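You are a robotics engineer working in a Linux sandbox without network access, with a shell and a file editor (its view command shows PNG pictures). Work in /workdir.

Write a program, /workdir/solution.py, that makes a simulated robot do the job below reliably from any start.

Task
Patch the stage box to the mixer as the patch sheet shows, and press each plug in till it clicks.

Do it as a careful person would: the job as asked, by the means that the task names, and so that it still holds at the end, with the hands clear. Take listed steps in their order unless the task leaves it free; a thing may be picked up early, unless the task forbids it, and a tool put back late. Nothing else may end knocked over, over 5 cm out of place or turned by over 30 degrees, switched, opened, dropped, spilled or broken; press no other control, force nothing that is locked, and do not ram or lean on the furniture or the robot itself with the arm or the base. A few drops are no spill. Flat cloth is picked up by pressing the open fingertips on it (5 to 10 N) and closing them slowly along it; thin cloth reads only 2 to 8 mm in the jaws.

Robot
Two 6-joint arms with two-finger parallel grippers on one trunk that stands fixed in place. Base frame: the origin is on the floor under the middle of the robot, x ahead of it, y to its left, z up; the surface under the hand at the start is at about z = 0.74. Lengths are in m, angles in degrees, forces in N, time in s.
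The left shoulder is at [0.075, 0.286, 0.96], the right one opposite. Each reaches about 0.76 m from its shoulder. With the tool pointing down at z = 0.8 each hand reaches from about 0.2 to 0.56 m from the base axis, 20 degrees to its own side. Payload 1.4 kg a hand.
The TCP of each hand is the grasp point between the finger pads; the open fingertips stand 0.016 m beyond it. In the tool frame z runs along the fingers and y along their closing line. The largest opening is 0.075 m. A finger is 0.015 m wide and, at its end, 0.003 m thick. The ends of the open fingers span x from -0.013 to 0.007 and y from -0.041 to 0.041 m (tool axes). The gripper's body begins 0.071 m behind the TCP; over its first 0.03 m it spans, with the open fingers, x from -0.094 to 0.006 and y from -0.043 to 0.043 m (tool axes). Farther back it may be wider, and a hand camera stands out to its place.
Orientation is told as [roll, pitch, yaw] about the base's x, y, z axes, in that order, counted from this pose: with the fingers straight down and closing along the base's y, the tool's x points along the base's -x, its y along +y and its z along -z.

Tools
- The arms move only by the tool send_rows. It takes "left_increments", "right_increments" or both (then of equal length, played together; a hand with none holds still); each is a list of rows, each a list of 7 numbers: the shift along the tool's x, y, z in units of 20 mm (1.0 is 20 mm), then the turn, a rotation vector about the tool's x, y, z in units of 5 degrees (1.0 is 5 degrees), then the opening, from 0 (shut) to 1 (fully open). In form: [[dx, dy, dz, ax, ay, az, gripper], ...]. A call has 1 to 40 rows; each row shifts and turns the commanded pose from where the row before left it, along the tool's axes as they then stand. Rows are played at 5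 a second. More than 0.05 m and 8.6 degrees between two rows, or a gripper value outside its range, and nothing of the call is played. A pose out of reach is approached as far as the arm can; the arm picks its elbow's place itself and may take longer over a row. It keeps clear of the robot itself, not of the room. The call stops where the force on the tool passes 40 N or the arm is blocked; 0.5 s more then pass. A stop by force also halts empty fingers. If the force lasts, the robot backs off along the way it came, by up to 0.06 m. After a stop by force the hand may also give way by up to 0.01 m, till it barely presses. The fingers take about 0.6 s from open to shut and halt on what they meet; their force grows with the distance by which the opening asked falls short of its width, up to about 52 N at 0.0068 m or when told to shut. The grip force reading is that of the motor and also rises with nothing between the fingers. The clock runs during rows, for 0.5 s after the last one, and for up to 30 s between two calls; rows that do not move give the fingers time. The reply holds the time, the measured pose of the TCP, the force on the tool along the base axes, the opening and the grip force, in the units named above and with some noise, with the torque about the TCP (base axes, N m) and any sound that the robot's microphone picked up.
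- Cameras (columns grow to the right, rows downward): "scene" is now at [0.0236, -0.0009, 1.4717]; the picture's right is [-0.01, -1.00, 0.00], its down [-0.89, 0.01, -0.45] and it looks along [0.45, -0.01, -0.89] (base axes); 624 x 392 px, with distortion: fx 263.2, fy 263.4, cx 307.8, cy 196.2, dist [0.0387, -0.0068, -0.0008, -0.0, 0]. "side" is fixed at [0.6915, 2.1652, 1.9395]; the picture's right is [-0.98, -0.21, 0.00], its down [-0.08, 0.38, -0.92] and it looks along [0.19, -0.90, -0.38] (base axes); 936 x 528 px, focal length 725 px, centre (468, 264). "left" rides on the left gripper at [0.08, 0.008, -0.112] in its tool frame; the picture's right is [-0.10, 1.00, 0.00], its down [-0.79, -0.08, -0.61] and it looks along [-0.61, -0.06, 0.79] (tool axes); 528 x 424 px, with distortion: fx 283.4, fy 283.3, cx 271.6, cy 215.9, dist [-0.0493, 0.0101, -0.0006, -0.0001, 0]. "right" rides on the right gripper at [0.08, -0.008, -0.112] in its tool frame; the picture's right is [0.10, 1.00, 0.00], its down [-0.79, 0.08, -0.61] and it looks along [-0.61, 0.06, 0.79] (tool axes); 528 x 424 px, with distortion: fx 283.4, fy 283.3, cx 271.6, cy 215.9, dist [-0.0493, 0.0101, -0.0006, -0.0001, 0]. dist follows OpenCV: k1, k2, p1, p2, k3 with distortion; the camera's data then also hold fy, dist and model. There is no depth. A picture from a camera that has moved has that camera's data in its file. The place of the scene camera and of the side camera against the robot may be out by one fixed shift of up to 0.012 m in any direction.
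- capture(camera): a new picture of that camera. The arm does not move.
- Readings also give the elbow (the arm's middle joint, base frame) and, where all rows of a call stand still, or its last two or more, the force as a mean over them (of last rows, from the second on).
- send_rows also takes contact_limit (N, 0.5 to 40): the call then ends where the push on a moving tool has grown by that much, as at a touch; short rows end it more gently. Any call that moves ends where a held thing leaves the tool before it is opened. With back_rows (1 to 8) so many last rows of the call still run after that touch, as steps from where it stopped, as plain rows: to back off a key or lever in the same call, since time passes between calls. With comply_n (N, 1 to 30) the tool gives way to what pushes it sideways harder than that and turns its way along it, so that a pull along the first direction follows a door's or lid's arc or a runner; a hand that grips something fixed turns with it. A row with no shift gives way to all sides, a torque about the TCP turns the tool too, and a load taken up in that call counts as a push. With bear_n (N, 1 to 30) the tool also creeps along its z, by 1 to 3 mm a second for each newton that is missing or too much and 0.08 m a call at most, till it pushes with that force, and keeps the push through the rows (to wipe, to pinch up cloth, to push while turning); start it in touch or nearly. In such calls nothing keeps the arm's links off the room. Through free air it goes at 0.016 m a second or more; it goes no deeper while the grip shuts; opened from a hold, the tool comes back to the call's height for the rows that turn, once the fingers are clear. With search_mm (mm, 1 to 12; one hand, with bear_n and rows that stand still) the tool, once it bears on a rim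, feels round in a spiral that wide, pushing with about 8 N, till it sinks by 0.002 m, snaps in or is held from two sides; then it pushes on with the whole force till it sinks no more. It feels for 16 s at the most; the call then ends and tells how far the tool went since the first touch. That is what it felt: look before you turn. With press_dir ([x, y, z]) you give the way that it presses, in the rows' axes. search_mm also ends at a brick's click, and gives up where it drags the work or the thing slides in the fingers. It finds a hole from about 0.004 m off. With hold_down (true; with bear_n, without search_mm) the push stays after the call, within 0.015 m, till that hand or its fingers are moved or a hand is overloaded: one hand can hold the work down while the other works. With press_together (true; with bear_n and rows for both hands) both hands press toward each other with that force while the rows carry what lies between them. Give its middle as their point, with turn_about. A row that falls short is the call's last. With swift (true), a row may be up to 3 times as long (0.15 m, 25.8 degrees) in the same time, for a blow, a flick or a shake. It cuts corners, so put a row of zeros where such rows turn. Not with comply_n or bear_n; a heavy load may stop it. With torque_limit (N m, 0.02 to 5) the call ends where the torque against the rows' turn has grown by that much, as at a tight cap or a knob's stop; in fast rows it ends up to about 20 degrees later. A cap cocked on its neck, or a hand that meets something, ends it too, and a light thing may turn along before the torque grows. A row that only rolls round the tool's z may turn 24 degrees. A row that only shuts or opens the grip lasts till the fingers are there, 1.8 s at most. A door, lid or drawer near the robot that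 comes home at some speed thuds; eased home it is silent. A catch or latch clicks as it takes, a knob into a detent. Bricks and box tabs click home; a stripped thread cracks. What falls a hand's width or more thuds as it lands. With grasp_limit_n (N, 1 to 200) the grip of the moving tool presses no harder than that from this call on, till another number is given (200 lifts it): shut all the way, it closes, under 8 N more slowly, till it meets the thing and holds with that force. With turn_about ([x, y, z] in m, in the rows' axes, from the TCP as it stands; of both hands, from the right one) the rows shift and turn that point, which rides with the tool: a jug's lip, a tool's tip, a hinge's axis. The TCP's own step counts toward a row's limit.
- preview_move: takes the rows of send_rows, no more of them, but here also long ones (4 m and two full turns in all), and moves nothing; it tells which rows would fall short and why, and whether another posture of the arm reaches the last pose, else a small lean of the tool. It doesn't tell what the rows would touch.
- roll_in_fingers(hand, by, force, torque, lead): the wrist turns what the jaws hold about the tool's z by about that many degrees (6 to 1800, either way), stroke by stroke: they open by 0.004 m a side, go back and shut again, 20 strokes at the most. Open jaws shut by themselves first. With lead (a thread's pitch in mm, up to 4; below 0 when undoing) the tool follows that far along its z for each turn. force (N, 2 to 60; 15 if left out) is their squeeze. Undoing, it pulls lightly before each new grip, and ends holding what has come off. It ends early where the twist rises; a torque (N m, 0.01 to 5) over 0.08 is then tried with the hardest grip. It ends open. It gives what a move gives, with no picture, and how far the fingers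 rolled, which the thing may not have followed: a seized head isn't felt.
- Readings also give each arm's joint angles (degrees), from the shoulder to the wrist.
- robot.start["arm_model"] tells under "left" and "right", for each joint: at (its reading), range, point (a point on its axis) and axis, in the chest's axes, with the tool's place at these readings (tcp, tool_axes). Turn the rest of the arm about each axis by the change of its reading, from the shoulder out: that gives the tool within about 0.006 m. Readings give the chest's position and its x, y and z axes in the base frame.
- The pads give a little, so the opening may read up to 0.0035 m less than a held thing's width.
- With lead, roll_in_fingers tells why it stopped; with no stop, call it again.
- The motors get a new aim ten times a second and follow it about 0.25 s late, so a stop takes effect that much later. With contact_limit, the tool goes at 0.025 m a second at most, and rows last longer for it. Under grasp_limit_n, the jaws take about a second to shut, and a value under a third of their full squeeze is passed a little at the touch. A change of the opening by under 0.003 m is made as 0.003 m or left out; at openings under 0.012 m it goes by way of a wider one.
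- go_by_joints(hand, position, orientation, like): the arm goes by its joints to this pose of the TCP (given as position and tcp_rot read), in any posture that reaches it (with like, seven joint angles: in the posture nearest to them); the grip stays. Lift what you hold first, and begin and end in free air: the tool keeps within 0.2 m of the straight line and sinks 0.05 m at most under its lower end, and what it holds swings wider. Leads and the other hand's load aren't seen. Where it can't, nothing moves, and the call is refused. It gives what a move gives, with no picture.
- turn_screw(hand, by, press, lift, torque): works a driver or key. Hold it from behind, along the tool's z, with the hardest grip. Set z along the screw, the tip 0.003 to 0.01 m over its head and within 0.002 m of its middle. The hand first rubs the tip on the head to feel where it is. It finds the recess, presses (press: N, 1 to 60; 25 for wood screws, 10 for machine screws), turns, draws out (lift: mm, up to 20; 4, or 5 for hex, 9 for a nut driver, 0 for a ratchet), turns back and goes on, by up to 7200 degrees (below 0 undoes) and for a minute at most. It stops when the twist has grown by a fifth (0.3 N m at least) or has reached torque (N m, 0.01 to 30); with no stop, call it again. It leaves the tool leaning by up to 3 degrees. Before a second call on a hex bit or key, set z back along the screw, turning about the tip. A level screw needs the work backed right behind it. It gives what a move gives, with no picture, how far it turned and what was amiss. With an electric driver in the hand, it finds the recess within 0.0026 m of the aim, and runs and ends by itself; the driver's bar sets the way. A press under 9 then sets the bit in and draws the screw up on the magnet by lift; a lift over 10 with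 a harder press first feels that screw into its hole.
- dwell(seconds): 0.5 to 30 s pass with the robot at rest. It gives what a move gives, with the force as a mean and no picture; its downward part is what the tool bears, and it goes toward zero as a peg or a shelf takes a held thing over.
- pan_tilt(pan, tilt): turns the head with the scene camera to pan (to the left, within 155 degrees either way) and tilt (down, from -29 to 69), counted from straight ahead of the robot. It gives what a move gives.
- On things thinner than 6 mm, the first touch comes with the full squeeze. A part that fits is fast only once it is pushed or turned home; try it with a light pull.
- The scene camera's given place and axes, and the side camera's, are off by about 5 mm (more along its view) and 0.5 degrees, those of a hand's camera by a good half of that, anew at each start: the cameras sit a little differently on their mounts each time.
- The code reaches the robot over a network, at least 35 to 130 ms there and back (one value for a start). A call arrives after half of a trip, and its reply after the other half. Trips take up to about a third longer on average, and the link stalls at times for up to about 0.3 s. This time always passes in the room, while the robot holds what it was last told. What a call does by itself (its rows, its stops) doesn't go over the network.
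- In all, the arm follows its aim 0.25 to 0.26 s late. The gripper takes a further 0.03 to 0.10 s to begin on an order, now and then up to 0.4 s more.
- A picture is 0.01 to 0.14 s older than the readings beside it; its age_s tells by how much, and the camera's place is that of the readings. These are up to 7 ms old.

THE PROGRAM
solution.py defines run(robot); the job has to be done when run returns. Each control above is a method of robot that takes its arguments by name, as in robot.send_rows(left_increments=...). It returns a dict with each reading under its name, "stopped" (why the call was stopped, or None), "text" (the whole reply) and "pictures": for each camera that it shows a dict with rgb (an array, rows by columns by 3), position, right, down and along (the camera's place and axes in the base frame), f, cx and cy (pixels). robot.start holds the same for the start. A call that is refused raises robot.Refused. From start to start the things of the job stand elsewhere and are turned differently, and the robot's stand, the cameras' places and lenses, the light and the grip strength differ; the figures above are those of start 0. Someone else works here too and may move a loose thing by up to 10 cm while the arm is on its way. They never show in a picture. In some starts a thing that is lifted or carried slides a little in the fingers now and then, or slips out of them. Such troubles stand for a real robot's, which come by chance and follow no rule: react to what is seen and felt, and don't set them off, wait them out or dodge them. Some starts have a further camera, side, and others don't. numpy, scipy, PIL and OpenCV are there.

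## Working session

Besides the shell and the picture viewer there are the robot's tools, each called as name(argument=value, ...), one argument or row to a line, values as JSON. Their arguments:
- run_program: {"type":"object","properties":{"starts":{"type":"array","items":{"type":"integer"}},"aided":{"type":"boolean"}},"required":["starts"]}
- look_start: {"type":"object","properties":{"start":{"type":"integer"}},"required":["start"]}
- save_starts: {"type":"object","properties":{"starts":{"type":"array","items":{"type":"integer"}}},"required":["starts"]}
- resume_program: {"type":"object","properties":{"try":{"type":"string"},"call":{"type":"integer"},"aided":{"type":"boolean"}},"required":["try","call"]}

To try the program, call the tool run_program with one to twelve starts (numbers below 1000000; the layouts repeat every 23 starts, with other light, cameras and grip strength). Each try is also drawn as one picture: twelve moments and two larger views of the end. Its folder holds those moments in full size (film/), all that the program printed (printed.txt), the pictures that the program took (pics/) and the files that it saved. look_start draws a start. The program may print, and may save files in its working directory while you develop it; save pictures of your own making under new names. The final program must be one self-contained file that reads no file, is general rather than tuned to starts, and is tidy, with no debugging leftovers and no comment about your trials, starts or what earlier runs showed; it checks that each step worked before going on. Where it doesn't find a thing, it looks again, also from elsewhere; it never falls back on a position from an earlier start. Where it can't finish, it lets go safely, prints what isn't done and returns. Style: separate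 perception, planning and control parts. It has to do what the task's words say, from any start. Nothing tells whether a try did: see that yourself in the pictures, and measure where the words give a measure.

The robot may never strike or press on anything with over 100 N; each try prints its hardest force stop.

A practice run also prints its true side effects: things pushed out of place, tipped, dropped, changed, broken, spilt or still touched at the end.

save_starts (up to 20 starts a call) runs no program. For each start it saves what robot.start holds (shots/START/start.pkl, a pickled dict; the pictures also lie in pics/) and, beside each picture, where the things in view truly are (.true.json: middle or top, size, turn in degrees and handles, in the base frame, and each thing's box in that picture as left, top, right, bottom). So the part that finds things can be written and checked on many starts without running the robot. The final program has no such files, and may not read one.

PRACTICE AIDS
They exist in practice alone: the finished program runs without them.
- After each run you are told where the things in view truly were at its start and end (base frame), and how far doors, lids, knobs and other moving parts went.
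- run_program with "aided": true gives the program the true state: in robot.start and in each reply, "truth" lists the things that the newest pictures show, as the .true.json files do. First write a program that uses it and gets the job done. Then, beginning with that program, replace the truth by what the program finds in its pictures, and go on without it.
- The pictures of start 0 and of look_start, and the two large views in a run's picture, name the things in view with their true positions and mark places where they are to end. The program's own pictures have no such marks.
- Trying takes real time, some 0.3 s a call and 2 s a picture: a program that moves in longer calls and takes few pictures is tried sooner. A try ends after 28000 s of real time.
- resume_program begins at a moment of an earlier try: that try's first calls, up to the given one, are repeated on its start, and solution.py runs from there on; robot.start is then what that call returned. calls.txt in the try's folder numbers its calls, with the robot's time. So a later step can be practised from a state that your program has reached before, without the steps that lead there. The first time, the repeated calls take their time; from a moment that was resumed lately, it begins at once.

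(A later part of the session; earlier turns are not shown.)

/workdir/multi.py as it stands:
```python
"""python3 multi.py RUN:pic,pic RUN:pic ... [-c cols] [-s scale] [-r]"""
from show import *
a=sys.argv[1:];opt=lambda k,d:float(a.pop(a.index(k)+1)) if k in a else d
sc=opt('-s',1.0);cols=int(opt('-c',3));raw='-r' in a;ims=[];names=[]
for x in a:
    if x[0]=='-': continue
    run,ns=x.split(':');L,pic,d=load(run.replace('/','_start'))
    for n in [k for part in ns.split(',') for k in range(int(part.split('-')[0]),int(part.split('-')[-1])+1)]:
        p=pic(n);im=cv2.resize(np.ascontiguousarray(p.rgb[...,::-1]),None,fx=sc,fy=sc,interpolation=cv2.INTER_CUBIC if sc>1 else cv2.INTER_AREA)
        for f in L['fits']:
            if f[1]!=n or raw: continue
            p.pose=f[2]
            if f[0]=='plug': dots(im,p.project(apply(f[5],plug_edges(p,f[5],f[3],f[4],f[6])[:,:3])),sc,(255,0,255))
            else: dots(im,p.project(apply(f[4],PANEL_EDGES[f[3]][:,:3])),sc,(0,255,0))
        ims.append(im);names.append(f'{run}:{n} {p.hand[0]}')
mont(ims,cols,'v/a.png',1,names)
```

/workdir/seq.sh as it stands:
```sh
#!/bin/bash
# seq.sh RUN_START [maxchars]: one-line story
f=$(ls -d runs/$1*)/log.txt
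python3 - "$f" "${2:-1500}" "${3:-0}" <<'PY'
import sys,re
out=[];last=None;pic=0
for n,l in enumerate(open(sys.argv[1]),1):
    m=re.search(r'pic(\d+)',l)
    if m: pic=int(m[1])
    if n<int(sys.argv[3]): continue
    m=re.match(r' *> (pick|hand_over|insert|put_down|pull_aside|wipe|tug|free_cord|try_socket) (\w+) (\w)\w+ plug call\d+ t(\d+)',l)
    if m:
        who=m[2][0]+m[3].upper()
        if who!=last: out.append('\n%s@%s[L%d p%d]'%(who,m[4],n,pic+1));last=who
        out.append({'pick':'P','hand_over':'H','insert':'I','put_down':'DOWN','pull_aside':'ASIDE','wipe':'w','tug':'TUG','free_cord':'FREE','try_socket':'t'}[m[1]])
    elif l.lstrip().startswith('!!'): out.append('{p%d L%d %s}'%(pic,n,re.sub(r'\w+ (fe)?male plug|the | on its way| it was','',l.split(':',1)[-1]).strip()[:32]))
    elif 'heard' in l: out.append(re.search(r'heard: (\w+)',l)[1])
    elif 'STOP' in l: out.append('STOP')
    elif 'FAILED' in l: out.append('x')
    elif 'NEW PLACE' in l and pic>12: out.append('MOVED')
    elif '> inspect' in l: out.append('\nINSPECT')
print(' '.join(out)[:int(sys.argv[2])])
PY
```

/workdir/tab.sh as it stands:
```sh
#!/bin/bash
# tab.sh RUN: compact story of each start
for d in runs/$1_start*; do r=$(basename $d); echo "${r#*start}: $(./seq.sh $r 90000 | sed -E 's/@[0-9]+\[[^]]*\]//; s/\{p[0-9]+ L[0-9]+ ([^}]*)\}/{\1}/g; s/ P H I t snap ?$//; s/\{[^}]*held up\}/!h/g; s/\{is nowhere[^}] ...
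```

run_program(
  starts=[82,84,86,87,88,89,96,100,101,104,106,108],
)

```text
start 82: the program ran to its end; ended at 2304 s after 1720 calls; force stops 0; side effects: none; picture: runs/035_start82/film.png
truly, at the start (base frame, m): red lead middle [0.494, -0.458, 0.744]; red female plug middle [0.368, -0.389, 0.75], turned 66.0 degrees; red male plug middle [0.35, -0.435, 0.75], turned -87.0 degrees; blue lead middle [0.442, 0.15, 0.744]; blue female plug middle [0.299, 0.173, 0.75], turned -84.0 degrees; blue male plug middle [0.298, 0.123, 0.75], turned 74.0 degrees; yellow lead middle [0.521, 0.445, 0.744]; yellow female plug middle [0.382, 0.408, 0.75], turned 98.0 degrees; yellow male plug middle [0.401, 0.362, 0.75], turned -57.0 degrees; green lead middle [0.495, -0.264, 0.744]; green female plug middle [0.35, -0.261, 0.75], turned -76.0 degrees; green male plug middle [0.356, -0.31, 0.75], turned -64.0 degrees; orange lead middle [0.478, 0.229, 0.744]; orange female plug middle [0.343, 0.28, 0.75], turned 62.0 degrees; orange male plug middle [0.332, 0.231, 0.75], turned -93.0 degrees; six channel mixer middle [0.324, -0.069, 0.77], turned -90.0 degrees
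truly, at the end (base frame, m): red lead middle [0.393, 0.019, 0.848]; red female plug middle [0.505, 0.034, 0.817], turned -8.0 degrees; red male plug middle [0.391, -0.047, 0.816], turned 0.0 degrees; blue lead middle [0.5, 0.079, 0.879]; blue female plug middle [0.497, -0.004, 0.823], turned -7.0 degrees; blue male plug middle [0.392, 0.041, 0.816], turned 1.0 degrees; yellow lead middle [0.413, -0.06, 0.849]; yellow female plug middle [0.494, -0.053, 0.817], turned -6.0 degrees; yellow male plug middle [0.389, -0.179, 0.817], turned 3.0 degrees; green lead middle [0.493, -0.036, 0.899]; green female plug middle [0.483, -0.14, 0.817], turned -9.0 degrees; green male plug middle [0.391, -0.003, 0.816], turned 0.0 degrees; orange lead middle [0.482, -0.125, 0.918]; orange female plug middle [0.476, -0.184, 0.819], turned -7.0 degrees; orange male plug middle [0.391, -0.135, 0.817], turned 2.0 degrees; stage box middle [0.476, -0.073, 0.766], turned -97.0 degrees
TIME UP
SEATED 9 yF1 bF6 bM1 rF1

start 84: the program ran to its end; ended at 1625 s after 1337 calls; force stops 0; side effects: none; picture: runs/035_start84/film.png
truly, at the start (base frame, m): red lead middle [0.548, -0.307, 0.744]; red female plug middle [0.403, -0.307, 0.75], turned 94.0 degrees; red male plug middle [0.41, -0.357, 0.75], turned -58.0 degrees; blue lead middle [0.472, 0.13, 0.768]; blue female plug middle [0.372, 0.23, 0.75], turned -46.0 degrees; blue male plug middle [0.345, 0.188, 0.75], turned -128.0 degrees; yellow lead middle [0.498, 0.491, 0.744]; yellow female plug middle [0.358, 0.455, 0.75], turned 97.0 degrees; yellow male plug middle [0.377, 0.409, 0.75], turned -57.0 degrees; green lead middle [0.448, -0.203, 0.744]; green female plug middle [0.302, -0.191,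 0.75], turned -138.0 degrees; green male plug middle [0.309, -0.24, 0.75], turned 163.0 degrees; orange lead middle [0.4, 0.23, 0.744]; orange female plug middle [0.278, 0.308, 0.75], turned 50.0 degrees; orange male plug middle [0.258, 0.263, 0.75], turned -104.0 degrees; six channel mixer middle [0.319, -0.013, 0.77], turned -90.0 degrees
truly, at the end (base frame, m): red lead middle [0.485, 0.006, 0.876]; red female plug middle [0.51, 0.083, 0.817], turned -2.0 degrees; red male plug middle [0.386, 0.008, 0.816], turned 0.0 degrees; blue lead middle [0.453, 0.0, 0.838]; blue female plug middle [0.508, 0.039, 0.817], turned -3.0 degrees; blue male plug middle [0.387, 0.096, 0.816], turned 0.0 degrees; yellow lead middle [0.466, -0.007, 0.882]; yellow female plug middle [0.506, -0.005, 0.817], turned -1.0 degrees; yellow male plug middle [0.386, -0.124, 0.817], turned 0.0 degrees; green lead middle [0.444, -0.039, 0.873]; green female plug middle [0.503, -0.093, 0.817], turned -4.0 degrees; green male plug middle [0.387, 0.052, 0.816], turned -1.0 degrees; orange lead middle [0.466, -0.038, 0.857]; orange female plug middle [0.501, -0.137, 0.817], turned -3.0 degrees; orange male plug middle [0.385, -0.08, 0.816], turned 0.0 degrees
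All leads are patched as the sheet shows.
SEATED 10 oF2

start 86: the program ran to its end; ended at 1706 s after 1429 calls; force stops 0; side effects: none; picture: runs/035_start86/film.png
truly, at the start (base frame, m): red lead middle [0.526, -0.415, 0.744]; red female plug middle [0.419, -0.317, 0.75], turned 52.0 degrees; red male plug middle [0.391, -0.359, 0.75], turned -100.0 degrees; blue lead middle [0.466, 0.259, 0.744]; blue female plug middle [0.324, 0.231, 0.75], turned -64.0 degrees; blue male plug middle [0.341, 0.184, 0.75], turned 94.0 degrees; yellow lead middle [0.524, 0.493, 0.744]; yellow female plug middle [0.39, 0.44, 0.75], turned 104.0 degrees; yellow male plug middle [0.415, 0.396, 0.75], turned -50.0 degrees; green lead middle [0.462, -0.194, 0.744]; green female plug middle [0.316, -0.206, 0.75], turned -129.0 degrees; green male plug middle [0.331, -0.253, 0.75], turned -178.0 degrees; orange lead middle [0.461, 0.348, 0.744]; orange female plug middle [0.317, 0.357, 0.75], turned 79.0 degrees; orange male plug middle [0.321, 0.307, 0.75], turned -75.0 degrees; six channel mixer middle [0.339, -0.005, 0.77], turned -91.0 degrees
truly, at the end (base frame, m): red lead middle [0.528, 0.014, 0.888]; red female plug middle [0.508, 0.1, 0.817], turned 1.0 degrees; red male plug middle [0.406, 0.015, 0.816], turned 0.0 degrees; blue lead middle [0.519, 0.08, 0.84]; blue female plug middle [0.508, 0.056, 0.817], turned 1.0 degrees; blue male plug middle [0.408, 0.104, 0.816], turned -1.0 degrees; yellow lead middle [0.528, -0.071, 0.897]; yellow female plug middle [0.508, 0.012, 0.817], turned -1.0 degrees; yellow male plug middle [0.402, -0.117, 0.816], turned -1.0 degrees; green lead middle [0.442, -0.075, 0.88]; green female plug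 middle [0.508, -0.076, 0.817], turned -1.0 degrees; green male plug middle [0.407, 0.059, 0.816], turned -1.0 degrees; orange lead middle [0.491, -0.078, 0.934]; orange female plug middle [0.507, -0.12, 0.817], turned 1.0 degrees; orange male plug middle [0.404, -0.073, 0.816], turned -4.0 degrees
All leads are patched as the sheet shows.
SEATED 10 rF1

start 87: the program ran to its end; ended at 1725 s after 1396 calls; force stops 0; side effects: none; picture: runs/035_start87/film.png
truly, at the start (base frame, m): red lead middle [0.408, -0.413, 0.744]; red female plug middle [0.264, -0.404, 0.75], turned 91.0 degrees; red male plug middle [0.268, -0.453, 0.75], turned -62.0 degrees; blue lead middle [0.393, 0.14, 0.744]; blue female plug middle [0.248, 0.141, 0.75], turned -76.0 degrees; blue male plug middle [0.255, 0.092, 0.75], turned 82.0 degrees; yellow lead middle [0.524, 0.374, 0.744]; yellow female plug middle [0.38, 0.362, 0.75], turned 87.0 degrees; yellow male plug middle [0.391, 0.313, 0.75], turned -67.0 degrees; green lead middle [0.523, -0.32, 0.744]; green female plug middle [0.404, -0.31, 0.75], turned 104.0 degrees; green male plug middle [0.426, -0.355, 0.75], turned -61.0 degrees; orange lead middle [0.555, 0.232, 0.744]; orange female plug middle [0.413, 0.261, 0.75], turned 71.0 degrees; orange male plug middle [0.41, 0.211, 0.75], turned -83.0 degrees; six channel mixer middle [0.325, -0.113, 0.77], turned -91.0 degrees
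truly, at the end (base frame, m): red lead middle [0.5, -0.078, 0.881]; red female plug middle [0.514, 0.003, 0.817], turned -2.0 degrees; red male plug middle [0.392, -0.092, 0.816], turned 0.0 degrees; blue lead middle [0.479, -0.002, 0.821]; blue female plug middle [0.512, -0.041, 0.817], turned -2.0 degrees; blue male plug middle [0.394, -0.005, 0.816], turned -1.0 degrees; yellow lead middle [0.496, -0.187, 0.88]; yellow female plug middle [0.509, -0.085, 0.817], turned -3.0 degrees; yellow male plug middle [0.388, -0.224, 0.816], turned 0.0 degrees; green lead middle [0.47, -0.156, 0.896]; green female plug middle [0.507, -0.173, 0.817], turned -2.0 degrees; green male plug middle [0.394, -0.048, 0.816], turned -1.0 degrees; orange lead middle [0.446, -0.266, 0.894]; orange female plug middle [0.502, -0.215, 0.818], turned -2.0 degrees; orange male plug middle [0.389, -0.18, 0.816], turned -2.0 degrees; six channel mixer middle [0.325, -0.113, 0.77], turned -91.0 degrees
All leads are patched as the sheet shows.
SEATED 10 gM1 rF1

start 88: the program ran to its end; ended at 1615 s after 1341 calls; force stops 0; side effects: none; picture: runs/035_start88/film.png
truly, at the start (base frame, m): red lead middle [0.559, -0.476, 0.744]; red female plug middle [0.419, -0.442, 0.75], turned 81.0 degrees; red male plug middle [0.414, -0.492, 0.75], turned -71.0 degrees; blue lead middle [0.64, 0.086, 0.745]; blue female plug middle [0.497, 0.105, 0.75], turned -11.0 degrees; blue male plug middle [0.496, 0.055, 0.75], turned 89.0 degrees; yellow lead middle [0.484, 0.281, 0.744]; yellow female plug middle [0.342, 0.309, 0.75], turned 71.0 degrees; yellow male plug middle [0.34, 0.259, 0.75], turned -83.0 degrees; green lead middle [0.465, -0.396, 0.744]; green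 female plug middle [0.321, -0.383, 0.75], turned -80.0 degrees; green male plug middle [0.324, -0.433, 0.75], turned -69.0 degrees; orange lead middle [0.519, 0.115, 0.744]; orange female plug middle [0.374, 0.104, 0.75], turned 105.0 degrees; orange male plug middle [0.386, 0.055, 0.75], turned -73.0 degrees; six channel mixer middle [0.422, -0.156, 0.77], turned -93.0 degrees
truly, at the end (base frame, m): red lead middle [0.566, -0.14, 0.848]; red female plug middle [0.591, -0.032, 0.817], turned 0.0 degrees; red male plug middle [0.49, -0.137, 0.817], turned -3.0 degrees; blue lead middle [0.585, -0.058, 0.849]; blue female plug middle [0.593, -0.077, 0.817], turned 1.0 degrees; blue male plug middle [0.493, -0.049, 0.816], turned -2.0 degrees; yellow lead middle [0.585, -0.237, 0.897]; yellow female plug middle [0.593, -0.121, 0.817], turned 1.0 degrees; yellow male plug middle [0.483, -0.269, 0.816], turned -2.0 degrees; green lead middle [0.536, -0.222, 0.874]; green female plug middle [0.594, -0.209, 0.817], turned -1.0 degrees; green male plug middle [0.492, -0.093, 0.816], turned -3.0 degrees; orange lead middle [0.564, -0.235, 0.831]; orange female plug middle [0.594, -0.253, 0.817], turned 0.0 degrees; orange male plug middle [0.485, -0.225, 0.816], turned -2.0 degrees; six channel mixer middle [0.422, -0.156, 0.77], turned -93.0 degrees
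All leads are patched as the sheet shows.
SEATED 10 rM1

start 89: the program ran to its end; ended at 1724 s after 1404 calls; force stops 0; side effects: none; picture: runs/035_start89/film.png
truly, at the start (base frame, m): red lead middle [0.488, -0.42, 0.744]; red female plug middle [0.344, -0.404, 0.75], turned 88.0 degrees; red male plug middle [0.346, -0.454, 0.75], turned -65.0 degrees; blue lead middle [0.511, 0.124, 0.744]; blue female plug middle [0.368, 0.142, 0.75], turned -83.0 degrees; blue male plug middle [0.369, 0.092, 0.75], turned 76.0 degrees; yellow lead middle [0.57, 0.337, 0.744]; yellow female plug middle [0.427, 0.314, 0.75], turned 96.0 degrees; yellow male plug middle [0.442, 0.266, 0.75], turned 26.0 degrees; green lead middle [0.461, -0.318, 0.744]; green female plug middle [0.32, -0.281, 0.75], turned -89.0 degrees; green male plug middle [0.315, -0.331, 0.75], turned -78.0 degrees; orange lead middle [0.44, 0.248, 0.744]; orange female plug middle [0.296, 0.258, 0.75], turned -155.0 degrees; orange male plug middle [0.3, 0.208, 0.75], turned -76.0 degrees; six channel mixer middle [0.378, -0.106, 0.77], turned -88.0 degrees
truly, at the end (base frame, m): red lead middle [0.549, -0.084, 0.867]; red female plug middle [0.552, 0.015, 0.817], turned -2.0 degrees; red male plug middle [0.443, -0.081, 0.816], turned 2.0 degrees; blue lead middle [0.533, 0.037, 0.827]; blue female plug middle [0.552, -0.03, 0.817], turned -1.0 degrees; blue male plug middle [0.44, 0.006, 0.816], turned 4.0 degrees; yellow lead middle [0.553, -0.181, 0.886]; yellow female plug middle [0.551, -0.074, 0.817], turned -1.0 degrees; yellow male plug middle [0.449, -0.213, 0.817], turned 2.0 degrees; green lead middle [0.494, -0.165, 0.892]; green female plug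 middle [0.55, -0.161, 0.817], turned -2.0 degrees; green male plug middle [0.443, -0.037, 0.816], turned 3.0 degrees; orange lead middle [0.535, -0.17, 0.852]; orange female plug middle [0.55, -0.205, 0.817], turned 2.0 degrees; orange male plug middle [0.447, -0.169, 0.816], turned 4.0 degrees; six channel mixer middle [0.378, -0.106, 0.77], turned -88.0 degrees
All leads are patched as the sheet shows.
SEATED 10 oM1

start 96: the program ran to its end; ended at 1709 s after 1447 calls; force stops 1, the hardest at 40 N; side effects: none; picture: runs/035_start96/film.png
truly, at the start (base frame, m): red lead middle [0.432, -0.423, 0.744]; red female plug middle [0.288, -0.404, 0.75], turned 87.0 degrees; red male plug middle [0.289, -0.454, 0.75], turned -66.0 degrees; blue lead middle [0.536, 0.057, 0.744]; blue female plug middle [0.42, 0.142, 0.75], turned -174.0 degrees; blue male plug middle [0.394, 0.099, 0.75], turned 134.0 degrees; yellow lead middle [0.505, 0.336, 0.744]; yellow female plug middle [0.364, 0.371, 0.75], turned 68.0 degrees; yellow male plug middle [0.359, 0.321, 0.75], turned -86.0 degrees; green lead middle [0.468, -0.29, 0.744]; green female plug middle [0.323, -0.294, 0.75], turned -39.0 degrees; green male plug middle [0.332, -0.343, 0.75], turned -122.0 degrees; orange lead middle [0.463, 0.208, 0.744]; orange female plug middle [0.319, 0.226, 0.75], turned 75.0 degrees; orange male plug middle [0.32, 0.176, 0.75], turned -79.0 degrees; six channel mixer middle [0.334, -0.112, 0.77], turned -92.0 degrees
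truly, at the end (base frame, m): red lead middle [0.505, -0.105, 0.907]; red female plug middle [0.5, -0.009, 0.817], turned -6.0 degrees; red male plug middle [0.401, -0.092, 0.816], turned -7.0 degrees; blue lead middle [0.519, -0.056, 0.909]; blue female plug middle [0.495, -0.053, 0.817], turned -4.0 degrees; blue male plug middle [0.405, -0.005, 0.816], turned -1.0 degrees; yellow lead middle [0.478, -0.133, 0.892]; yellow female plug middle [0.492, -0.097, 0.817], turned -4.0 degrees; yellow male plug middle [0.395, -0.224, 0.816], turned -2.0 degrees; green lead middle [0.389, -0.142, 0.884]; green female plug middle [0.483, -0.184, 0.817], turned -5.0 degrees; green male plug middle [0.403, -0.048, 0.816], turned -2.0 degrees; orange lead middle [0.503, -0.169, 0.839]; orange female plug middle [0.479, -0.227, 0.817], turned -5.0 degrees; orange male plug middle [0.398, -0.18, 0.816], turned -1.0 degrees; six channel mixer middle [0.334, -0.112, 0.77], turned -92.0 degrees
All leads are patched as the sheet shows.
SEATED 10 gF1 rF1

start 100: the program ran to its end; ended at 2303 s after 1703 calls; force stops 0; side effects: none; picture: runs/035_start100/film.png
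truly, at the start (base frame, m): red lead middle [0.459, -0.421, 0.745]; red female plug middle [0.32, -0.449, 0.75], turned 93.0 degrees; red male plug middle [0.332, -0.497, 0.75], turned 120.0 degrees; blue lead middle [0.375, 0.161, 0.744]; blue female plug middle [0.233, 0.131, 0.75], turned -65.0 degrees; blue male plug middle [0.25, 0.084, 0.75], turned 97.0 degrees; yellow lead middle [0.469, 0.324, 0.746]; yellow female plug middle [0.333, 0.371, 0.75], turned -100.0 degrees; yellow male plug middle [0.323, 0.325, 0.75], turned -84.0 degrees; green lead middle [0.43, -0.351, 0.745]; green female plug middle [0.285, -0.336, 0.75], turned -90.0 degrees; green male plug middle [0.289, -0.386, 0.75], turned 95.0 degrees; orange lead middle [0.45, 0.276, 0.744]; orange female plug middle [0.307, 0.243, 0.75], turned -68.0 degrees; orange male plug middle [0.327, 0.199, 0.75], turned -65.0 degrees; six channel mixer middle [0.279, -0.116, 0.77], turned -94.0 degrees
truly, at the end (base frame, m): red lead middle [0.459, -0.072, 0.86]; red female plug middle [0.459, -0.012, 0.818], turned -1.0 degrees; red male plug middle [0.388, 0.013, 0.759], turned 148.0 degrees; blue lead middle [0.424, -0.011, 0.807]; blue female plug middle [0.459, -0.056, 0.817], turned 0.0 degrees; blue male plug middle [0.353, -0.01, 0.816], turned -4.0 degrees; yellow lead middle [0.437, -0.131, 0.866]; yellow female plug middle [0.459, -0.099, 0.817], turned 1.0 degrees; yellow male plug middle [0.337, -0.23, 0.816], turned -3.0 degrees; green lead middle [0.433, -0.062, 0.856]; green female plug middle [0.46, -0.186, 0.819], turned 0.0 degrees; green male plug middle [0.35, -0.055, 0.816], turned -4.0 degrees; orange lead middle [0.446, -0.16, 0.858]; orange female plug middle [0.458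, -0.231, 0.817], turned 5.0 degrees; orange male plug middle [0.341, -0.186, 0.816], turned -4.0 degrees; six channel mixer middle [0.279, -0.116, 0.77], turned -94.0 degrees
TIME UP
SEATED 9 gM2 rM8

start 101: the program ran to its end; ended at 2086 s after 1566 calls; force stops 0; side effects: none; picture: runs/035_start101/film.png
truly, at the start (base frame, m): red lead middle [0.556, -0.413, 0.745]; red female plug middle [0.412, -0.411, 0.75], turned 79.0 degrees; red male plug middle [0.418, -0.46, 0.75], turned 96.0 degrees; blue lead middle [0.608, 0.044, 0.744]; blue female plug middle [0.494, 0.129, 0.75], turned -175.0 degrees; blue male plug middle [0.467, 0.087, 0.75], turned 169.0 degrees; yellow lead middle [0.598, 0.305, 0.744]; yellow female plug middle [0.461, 0.353, 0.75], turned 63.0 degrees; yellow male plug middle [0.452, 0.304, 0.75], turned -91.0 degrees; green lead middle [0.587, -0.351, 0.745]; green female plug middle [0.45, -0.303, 0.75], turned -105.0 degrees; green male plug middle [0.443, -0.351, 0.75], turned -94.0 degrees; orange lead middle [0.486, 0.215, 0.744]; orange female plug middle [0.341, 0.22, 0.75], turned 80.0 degrees; orange male plug middle [0.347, 0.17, 0.75], turned -74.0 degrees; six channel mixer middle [0.374, -0.116, 0.77], turned -88.0 degrees
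truly, at the end (base frame, m): red lead middle [0.554, -0.066, 0.868]; red female plug middle [0.558, 0.0, 0.817], turned -1.0 degrees; red male plug middle [0.439, -0.092, 0.816], turned 4.0 degrees; blue lead middle [0.531, 0.029, 0.852]; blue female plug middle [0.558, -0.044, 0.818], turned 2.0 degrees; blue male plug middle [0.436, -0.004, 0.816], turned 1.0 degrees; yellow lead middle [0.53, -0.128, 0.856]; yellow female plug middle [0.558, -0.09, 0.818], turned 1.0 degrees; yellow male plug middle [0.444, -0.223, 0.817], turned 3.0 degrees; green lead middle [0.545, -0.104, 0.885]; green female plug middle [0.559, -0.176, 0.818], turned 2.0 degrees; green male plug middle [0.438, -0.047, 0.816], turned 2.0 degrees; orange lead middle [0.549, -0.15, 0.849]; orange female plug middle [0.558, -0.22, 0.817], turned 1.0 degrees; orange male plug middle [0.442, -0.18, 0.816], turned 4.0 degrees; six channel mixer middle [0.374, -0.116, 0.77], turned -88.0 degrees
All leads are patched as the sheet shows.
SEATED 10 gM5 yM1 bM1

start 104: the program ran to its end; ended at 2303 s after 1588 calls; force stops 0; side effects: none; picture: runs/035_start104/film.png
truly, at the start (base frame, m): red lead middle [0.542, -0.479, 0.744]; red female plug middle [0.398, -0.475, 0.75], turned 93.0 degrees; red male plug middle [0.404, -0.525, 0.75], turned -60.0 degrees; blue lead middle [0.529, 0.032, 0.745]; blue female plug middle [0.374, 0.061, 0.75], turned 78.0 degrees; blue male plug middle [0.401, 0.017, 0.75], turned 66.0 degrees; yellow lead middle [0.407, 0.329, 0.744]; yellow female plug middle [0.27, 0.281, 0.75], turned 102.0 degrees; yellow male plug middle [0.293, 0.237, 0.75], turned -52.0 degrees; green lead middle [0.386, -0.356, 0.744]; green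 female plug middle [0.242, -0.374, 0.75], turned -69.0 degrees; green male plug middle [0.255, -0.422, 0.75], turned -60.0 degrees; orange lead middle [0.544, 0.083, 0.745]; orange female plug middle [0.433, 0.169, 0.75], turned -117.0 degrees; orange male plug middle [0.403, 0.134, 0.75], turned 68.0 degrees; six channel mixer middle [0.329, -0.159, 0.77], turned -85.0 degrees
truly, at the end (base frame, m): red lead middle [0.484, -0.14, 0.855]; red female plug middle [0.508, -0.05, 0.819], turned -1.0 degrees; red male plug middle [0.393, -0.132, 0.817], turned 6.0 degrees; blue lead middle [0.499, -0.182, 0.851]; blue female plug middle [0.508, -0.093, 0.817], turned 1.0 degrees; blue male plug middle [0.433, -0.102, 0.767], turned 119.0 degrees; yellow lead middle [0.508, -0.245, 0.875]; yellow female plug middle [0.508, -0.138, 0.817], turned 0.0 degrees; yellow male plug middle [0.405, -0.262, 0.816], turned 6.0 degrees; green lead middle [0.436, -0.227, 0.854]; green female plug middle [0.508, -0.226, 0.817], turned 0.0 degrees; green male plug middle [0.39, -0.088, 0.816], turned 3.0 degrees; orange lead middle [0.523, -0.273, 0.879]; orange female plug middle [0.508, -0.271, 0.817], turned -1.0 degrees; orange male plug middle [0.402, -0.219, 0.816], turned 7.0 degrees; six channel mixer middle [0.329, -0.159, 0.77], turned -85.0 degrees
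TIME UP
SEATED 9 oM3 yF3 bM5 rF1

start 106: the program ran to its end; ended at 1624 s after 1295 calls; force stops 0; side effects: none; picture: runs/035_start106/film.png
truly, at the start (base frame, m): red lead middle [0.459, -0.347, 0.745]; red female plug middle [0.316, -0.329, 0.75], turned 81.0 degrees; red male plug middle [0.316, -0.378, 0.75], turned 96.0 degrees; blue lead middle [0.489, 0.232, 0.744]; blue female plug middle [0.345, 0.244, 0.75], turned -80.0 degrees; blue male plug middle [0.348, 0.194, 0.75], turned 78.0 degrees; yellow lead middle [0.544, 0.443, 0.747]; yellow female plug middle [0.417, 0.488, 0.75], turned -29.0 degrees; yellow male plug middle [0.398, 0.445, 0.75], turned 83.0 degrees; green lead middle [0.546, -0.284, 0.745]; green female plug middle [0.408, -0.233, 0.75], turned -100.0 degrees; green male plug middle [0.402, -0.284, 0.75], turned -116.0 degrees; orange lead middle [0.519, 0.365, 0.745]; orange female plug middle [0.376, 0.359, 0.75], turned 101.0 degrees; orange male plug middle [0.384, 0.311, 0.75], turned 97.0 degrees; six channel mixer middle [0.378, 0.003, 0.77], turned -91.0 degrees
truly, at the end (base frame, m): red lead middle [0.577, 0.02, 0.865]; red female plug middle [0.568, 0.115, 0.817], turned -4.0 degrees; red male plug middle [0.445, 0.024, 0.816], turned -1.0 degrees; blue lead middle [0.538, 0.092, 0.838]; blue female plug middle [0.565, 0.071, 0.817], turned 0.0 degrees; blue male plug middle [0.447, 0.112, 0.816], turned -1.0 degrees; yellow lead middle [0.48, -0.012, 0.847]; yellow female plug middle [0.564, 0.026, 0.817], turned -1.0 degrees; yellow male plug middle [0.442, -0.108, 0.817], turned 0.0 degrees; green lead middle [0.556, 0.04, 0.902]; green female plug middle [0.561, -0.061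, 0.817], turned -3.0 degrees; green male plug middle [0.447, 0.067, 0.816], turned -1.0 degrees; orange lead middle [0.484, -0.153, 0.856]; orange female plug middle [0.559, -0.105, 0.817], turned -2.0 degrees; orange male plug middle [0.442, -0.064, 0.816], turned -1.0 degrees
All leads are patched as the sheet shows.
SEATED 10

start 108: the program ran to its end; ended at 1938 s after 1486 calls; force stops 0; side effects: none; picture: runs/035_start108/film.png
truly, at the start (base frame, m): red lead middle [0.405, -0.38, 0.744]; red female plug middle [0.287, -0.296, 0.75], turned 59.0 degrees; red male plug middle [0.264, -0.341, 0.75], turned -93.0 degrees; blue lead middle [0.477, 0.262, 0.744]; blue female plug middle [0.344, 0.291, 0.75], turned 91.0 degrees; blue male plug middle [0.343, 0.241, 0.75], turned -82.0 degrees; yellow lead middle [0.437, 0.424, 0.745]; yellow female plug middle [0.308, 0.488, 0.75], turned -102.0 degrees; yellow male plug middle [0.291, 0.442, 0.75], turned -86.0 degrees; green lead middle [0.415, -0.276, 0.744]; green female plug middle [0.307, -0.18, 0.75], turned -116.0 degrees; green male plug middle [0.279, -0.221, 0.75], turned -105.0 degrees; orange lead middle [0.312, 0.38, 0.744]; orange female plug middle [0.181, 0.319, 0.75], turned 150.0 degrees; orange male plug middle [0.208, 0.277, 0.75], turned -69.0 degrees; six channel mixer middle [0.27, 0.049, 0.77], turned -91.0 degrees
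truly, at the end (base frame, m): red lead middle [0.46, 0.072, 0.874]; red female plug middle [0.442, 0.154, 0.817], turned -2.0 degrees; red male plug middle [0.336, 0.07, 0.816], turned -1.0 degrees; blue lead middle [0.402, 0.181, 0.833]; blue female plug middle [0.443, 0.11, 0.817], turned 0.0 degrees; blue male plug middle [0.337, 0.158, 0.816], turned -1.0 degrees; yellow lead middle [0.428, -0.046, 0.861]; yellow female plug middle [0.442, 0.066, 0.817], turned 0.0 degrees; yellow male plug middle [0.334, -0.062, 0.816], turned 0.0 degrees; green lead middle [0.455, 0.059, 0.891]; green female plug middle [0.441, -0.021, 0.817], turned -1.0 degrees; green male plug middle [0.336, 0.114, 0.816], turned -2.0 degrees; orange lead middle [0.441, 0.019, 0.857]; orange female plug middle [0.442, -0.065, 0.818], turned -1.0 degrees; orange male plug middle [0.334, -0.018, 0.816], turned 2.0 degrees; six channel mixer middle [0.27, 0.049, 0.77], turned -91.0 degrees
All leads are patched as the sheet shows.
SEATED 10 bM5
```

```bash
cd /workdir; ./tab.sh 035 44 16
```

```text
100:  gF:PHHIt. bF:PHHIt. oF oM yF rF rM:PHx!hFREEHx!hFREETUGHx!hFREEDOWN yM bM gM:P!gPx!gPASIDEPHHHHHIt. rM:P!nP!nP!lP!lP!lP!?!? 
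101:  gF:PHHIt. bF oF oM yF rF rM:PHHIt. yM:PH!?HIt. bM:P!lPHHIt. gM:P!nP!lP!lP!eP!lPASIDEPHHIt. IN:SPECT!?!? 
104:  gF:PHHIt. bF oF oM:P!lPHx!hFREEHx!hFREETUGHIt. yF:PH!lH!lH!lDOWN rF:PHIt!wIt. rM yF yM bM:P!nP!nP!l gM:PHHIt. bM:P!nPASIDEP!nP!?!? 
106:  gF bF oF oM yF:PHHIt. rF rM:PHHIt. yM bM gM IN:SPECT!?!? 
108:  gF bF oF:PIt. oM yF rF rM yM bM:PH!?H!ethudP!nP!exPHx!hFREEHIt. gM IN:SPECT!?!? 
82:  gF bF oF oM yF:PHIt.xxxxxxxxxxxx!hxx rF:PHItMOVED!wIt. rM yM bM:PHxxxxxxxxxx!hxxxxxxxxxIxxxt. gM:PHHItt. IN:SPECT!?!? oF:P bF:P!?P IN:SPECT!?P!?P!?P!?P!lP!lP!?!? 
84:  gF bF oF:PH!mH!lHIt. oM yF rF rM yM:PHHIt. bM gM IN:SPECT!?!? 
86:  gF bF:PHItt. oF oM:PMOVEDHIt. yF rF:PHItxMOVED!wIt. rM yM:PHHIt. bM gM:PHHIt. IN:SPECT!?!? 
87:  gF:PHHIt. bF:PHHIt. oF oM yF rF:PH!?HHIt. rM yM bM:PHItt. gM:PHx!hFREEHIt. IN:SPECT!?!? 
88:  gF:PHHIt. oF oM bF:PASIDEPASIDEPHItt. yF rF rM:PSTOPxTUG!e yM bM gM IN:SPECT!?!? 
89:  gF:PHHIt. bF oF oM:PHthudx!hPTUGDOWN yF rF rM:PHItt. yM bM gM:PHHIt. IN:SPECT!?!? 
96:  gF:PxTUGHHItMOVED!wIt. bF oF oM:PHItt. yF rF:PH!?HHItt. rM yM bM gM IN:SPECT!?!? 
```

```bash
cd /workdir && ./seq.sh 035_start82 2000; ./seq.sh 035_start100 2000; ./seq.sh 035_start104 2000
```

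```text
gF@109[L36 p16] P H I t snap 
bF@223[L98 p30] P H I t snap 
oF@326[L159 p44] P H I t snap 
oM@439[L221 p58] P H I t snap 
yF@554[L276 p72] P H I t snap x x x x x x x x x x x x {p86 L362 right arm was held up} x x 
rF@740[L367 p87] P H I t MOVED {p97 L403 stage box is not where} I t snap 
rM@904[L446 p105] P H I t snap 
yM@1025[L503 p119] P H I t snap 
bM@1126[L562 p134] P H x x x x x x x x x x {p142 L603 left arm was held up} x x x x x x x x x I x x x t snap 
gM@1446[L672 p150] P H H I t t snap 
INSPECT {p185 L864 not home in its socket} {p185 L865 not home in its socket} 
oF@1757[L866 p186] P 
bF@1811[L887 p192] P {p197 L908 left hand cannot reach its place} P 
INSPECT {p207 L987 not home in its socket} P {p213 L1009 left hand cannot reach its place} P {p219 L1032 left hand cannot reach its place} P {p225 L1055 left hand cannot reach its place} P {p232 L1078 is no longer where} P {p239 L1101 is no longer where} P {p243 L1117 !! TIME UP} {p243 L1118 !! SEATED 9 yF1 bF6 bM1 rF1}

gF@130[L39 p20] P H H I t snap 
bF@284[L118 p40] P H H I t snap 
oF@441[L190 p58] P H I t snap 
oM@561[L252 p72] P H I t snap 
yF@696[L308 p88] P H I t snap 
rF@832[L373 p103] P H I t snap 
rM@961[L434 p117] P H x {p121 L455 right arm was held up} FREE H x {p121 L462 right arm was held up} FREE TUG H x {p121 L470 right arm was held up} FREE DOWN 
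yM@1069[L475 p122] P H I t snap 
bM@1187[L531 p136] P H I t snap 
gM@1352[L594 p152] P {p158 L612 right hand did not get to its pl} P x {p162 L630 right hand did not get to its pl} P ASIDE P H H H H H I t snap 
rM@1891[L757 p204] P {p214 L773 is nowhere to be seen} P {p226 L796 is nowhere to be seen} P {p232 L814 is no longer where} P {p239 L833 is no longer where} P {p242 L845 is no longer before left hand} P {p246 L861 !! TIME UP} {p246 L862 !! SEATED 9 gM2 rM8}

gF@138[L45 p20] P H H I t snap 
bF@303[L118 p38] P H I t snap 
oF@416[L182 p53] P H I t snap 
oM@539[L245 p67] P {p71 L262 is no longer before left hand} P H x {p72 L278 left arm was held up} FREE H x {p77 L289 left arm was held up} FREE TUG H I t snap 
yF@763[L335 p88] P H {p94 L359 is no longer before right hand} H {p97 L368 is no longer before right hand} H {p100 L377 is no longer before right hand} DOWN 
rF@920[L380 p101] P H I t {p111 L413 stage box is not where} I t snap 
rM@1100[L465 p120] P H I t snap 
yF@1226[L521 p134] P H I t snap 
yM@1365[L582 p148] P H I t snap 
bM@1483[L642 p163] P {p177 L677 is nowhere to be seen} P {p191 L712 is nowhere to be seen} P {p193 L722 is no longer where} 
gM@1755[L724 p194] P H H I t snap 
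bM@1917[L790 p212] P {p224 L816 is nowhere to be seen} P ASIDE P {p251 L876 is nowhere to be seen} P {p254 L886 !! TIME UP} {p254 L887 !! SEATED 9 oM3 yF3 bM5 rF1}
```

```bash
cd /workdir && sed -n '276,366p' runs/035_start82/log.txt | grep -v "settle\|press" | cut -c1-200 | sed -E 's/ q \[.*//' ; python3 multi.py 035/82:78,80,82,84,86,87,96,97 -r -s 0.7 -c 4
```

```text
> pick yellow female plug call463 t554 cpu54
 > locate yellow female plug call463 t554 cpu54
   found yellow male fr0.65 s0.98 n79 sc3.9 st1 [398.2 344.8 746.2] [ 0.9  0.4 -0. ]
   found yellow female fr0.24 s1.00 n92 sc4.0 st1 [379.6 391.  746.2] [ 0.9  0.4 -0. ]
  scan pic72 yf[400 399 746] ym[419 353 746]
  pic72 mixer share 0.00 n0/0 [0. 0. 0. 0. 0. 0.]
  pic72 stage box share 0.00 n0/0 [0. 0. 0. 0. 0. 0.]
 picks ['2.1 left N7 b114 f-0 o38', '2.3 left N6 b125 f-0 o38']
 pic73 left fit yellow female share 0.94 n84 sc3.3 fr0.29 st1 [-2.9 -0.7  2.4 -0.4 -0.1 -0. ] 
 pic74 left fit yellow female share 0.93 n84 sc2.8 fr0.31 st1 [ 1.2 -0.5 -0.   0.  -0.3 -0. ] 
 pic75 left fit yellow female share 0.99 n59 sc2.1 fr0.22 st1 [-0.9 -0.2 -0.7  0.6  0.5  0.7] 
 study_grasp left N8 b115 f-1 w18.0
 > lift_clear yellow female plug call479 t573 cpu57
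  hoist [array([ 329.,  220., 1302.]), array([ 371.,   79., 1102.])] land [425.9 187.5 749.1]
> hand_over yellow female plug call492 t590 cpu57
 next_hand_over R34 b32 f0 at [352. 119. 957.] gap 8
 pic76 left fit yellow female share 0.96 n55 sc0.5 fr0.15 st1 [ 0.9 -0.   1.  -0.7 -0.5  0.7] 
 study_grasp left N7 b114 f-2 w18.0
 pic77 right fit yellow female share 0.86 n68 sc3.8 fr0.14 st1 [ 0.2 -1.4  0.5  0.5 -0.  -1.5] 
 pic78 right fit yellow female share 0.91 n72 sc3.8 fr0.15 st1 [-0.2  0.8 -0.5  0.2 -0.4  0.3] 
 pic79 right fit yellow female share 0.96 n75 sc4.0 fr0.23 st1 [ 0.2 -1.1 -1.2 -0.2  0.2 -0.4] 
 study_grasp right R35 b32 f1 w18.0
> insert yellow female plug call528 t634 cpu59
 pic80 right fit yellow female share 0.93 n73 sc3.3 fr0.20 st1 [-0.   0.1 -0.1  0.4 -0.1 -0.6] 
 study_grasp right R35 b32 f1 w18.0
 > try_socket yellow female plug call541 t650 cpu60
  pic81 right fit yellow female share 0.96 n61 sc3.3 fr0.20 st1 [-0.7 -0.  -0.1 -0.2  1.4  0.3] 
  study_grasp right R35 b33 f1 w18.0
  pic81 stage box share 0.97 n176/182 [ 1.3 -0.3 -0.7  0.1 -0.1 -0.3]
  sight_socket tip [-1.8  1.6 22.3] tilt [0.2 1.3 0.9] F [0.3 1.1 2.1]
  pic82 right fit yellow female share 0.91 n57 sc3.3 fr0.17 st1 [-0.  -0.  -0.1 -0.1  0.5  0. ] 
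  study_grasp right R36 b34 f1 w18.0
  pic82 stage box share 0.95 n178/189 [ 1.5 -0.3  0.4  0.1 -0.2 -0.3]
  sight_socket tip [ 0.6 -0.1  7.6] tilt [-0.   0.5  0.1] F [ 1.   1.4 -0.3]
  pic83 right fit yellow female share 0.91 n57 sc3.3 fr0.16 st1 [ 0.2  0.   0.  -0.  -0.3  0.1] 
  study_grasp right R35 b34 f1 w18.0
  pic83 stage box share 0.96 n185/193 [ 0.3  1.4  0.1  0.1 -0.2 -0.2]
  sight_socket tip [ 1.5 -1.1  3.4] tilt [-0.  -0.3  0.1] F [ 1.6  0.7 -0.6]
  pic84 right fit yellow female share 0.90 n57 sc3.3 fr0.15 st1 [-0.3 -0.  -0.  -0.1  0.6  0.1] 
  study_grasp right R36 b34 f1 w18.0
  pic84 stage box share 0.94 n186/197 [ 0.4  1.1  0.   0.2 -0.1 -0.1]
  sight_socket tip [-0.   0.8  2.9] tilt [ 0.2  0.3 -0.1] F [-0.6 -0.8 -0.2]
  pic85 right fit yellow female share 0.90 n57 sc3.3 fr0.15 st1 [-1.4 -0.2  0.3 -0.2  1.7  0.2] 
  study_grasp right R35 b36 f1 w18.0
  pic85 stage box share 0.96 n193/202 [ 0.3  0.1 -0.8  0.1  0.  -0.2]
  sight_socket tip [-1.4 -0.1 -0.2] tilt [-0.3  1.6  0.3] F [-2.3 -2.3  3.7]
  pic86 right fit yellow female share 0.93 n59 sc3.3 fr0.15 st1 [ 0.   0.   0.1  0.1 -0.8 -0.1] 
  study_grasp right R35 b35 f1 w18.0
  pic86 stage box share 0.95 n194/203 [-0.7 -0.1 -2.2  0.1  0.2 -0.1]
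  sight_socket tip [-1.3 -0.1 -1.1] tilt [-0.2  0.9  0.1] F [0.9 0.  5.6]
  > drive_home yellow female plug call558 t663 cpu61
   #561 right {} t666 F [-1.  -0.4 18. ] w 0.018   []
   #562 right {} t667 F [-0.3 -0.2 18.7] w 0.018   ['heard: snap']
 follow lag [-4.8 -0.8 -9.6] F [ 1.   0.1 -1.2]
 follow FAILED lag [-22.3  -8.8 -19.   -2.2   5.7   0.2] right miss [-172.2  337.5  159.4    2.6  -20.8    5.2] goal [ 270. -400. 1020.]
 > give_way ('right',) call570 t676 cpu61
  follow FAILED lag [-13.1  -8.6 -14.6  -1.8   3.6  -0.7] right miss [-18.   -9.6 -12.2  -3.9 -23.3  51.7] goal [448.9 -68.9 881.1]
 follow FAILED lag [-11.8  -7.8 -16.3  -1.8   3.6  -0.3] right miss [-169.5  341.5  160.9    2.4  -19.3    5.1] goal [ 270. -400. 1020.]
 > give_way ('right',) call576 t682 cpu61
  follow FAILED lag [-13.2  -7.  -12.7  -0.5   4.3  -0.6] right miss [  3.4  23.6 -49.   -5.2 -28.9 -11.5] goal [450.8 -88.8 864.4]
 follow FAILED lag [-12.7  -5.7 -19.   -1.9   4.4  -0.2] right miss [-169.2  333.   138.8   -1.   -12.9    9.6] goal [ 270. -400. 1020.]
 > give_way ('right',) call583 t688 cpu61
  follow FAILED lag [-12.6  -3.7 -14.7  -1.5   3.1  -0.1] right miss [-14.4  15.9 -39.7 -26.2  -4.7  -1.9] goal [446.4 -93.5 881. ]
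 follow FAILED lag [-11.1  -7.  -20.   -1.8   3.7  -0. ] right miss [-165.3  334.1  138.8   -0.9  -11.9   10. ] goal [ 270. -400. 1020.]
 > give_way ('right',) call589 t694 cpu61
  follow FAILED lag [-14.8  -8.  -17.   -1.4   5.   -0.6] right miss [ -4.1  -1.2 -27.2  -6.8  -6.3  16.1] goal [449.3 -75.  887. ]
 follow FAILED lag [-10.7  -7.9 -14.7  -1.8   3.8  -0.3] right miss [-155.3  328.8  131.9    2.3   -7.3    4.4] goal [ 270. -400. 1020.]
 > give_way ('right',) call596 t700 cpu62
  follow FAILED lag [-10.3  -4.7 -20.5  -1.4   4.   -0.4] right miss [-19.6  25.3 -41.  -13.7  -9.   43.6] goal [ 449.  -116.4  890.8]
 follow FAILED lag [ -8.   -6.7 -19.7  -1.6   3.4  -0.1] right miss [-151.3  324.6  130.7    2.6   -6.     4.4] goal [ 270. -400. 1020.]
 > give_way ('right',) call602 t706 cpu62
  follow FAILED lag [-13.3  -6.5 -19.9  -1.5   5.   -1. ] right miss [  4.1   9.8 -30.4  -3.5 -10.5   7.7] goal [437.7 -98.3 900.9]
!! yellow female plug: the right arm was held up on its way
> recover yellow female plug call606 t710 cpu62
 follow FAILED lag [ -6.6  -8.9 -29.   -2.7   4.8  -0.9] right miss [ 6.8 -0.6 38.4  0.4  1.7  0.6] goal [421.5 -84.4 979. ]
 follow FAILED lag [ -7.5  -7.7 -22.1  -2.2   3.9  -0.6] right miss [-135.3  313.1  107.2    2.2    0.2    3.4] goal [ 270. -400. 1020.]
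 > give_way ('right',) call612 t716 cpu62
```

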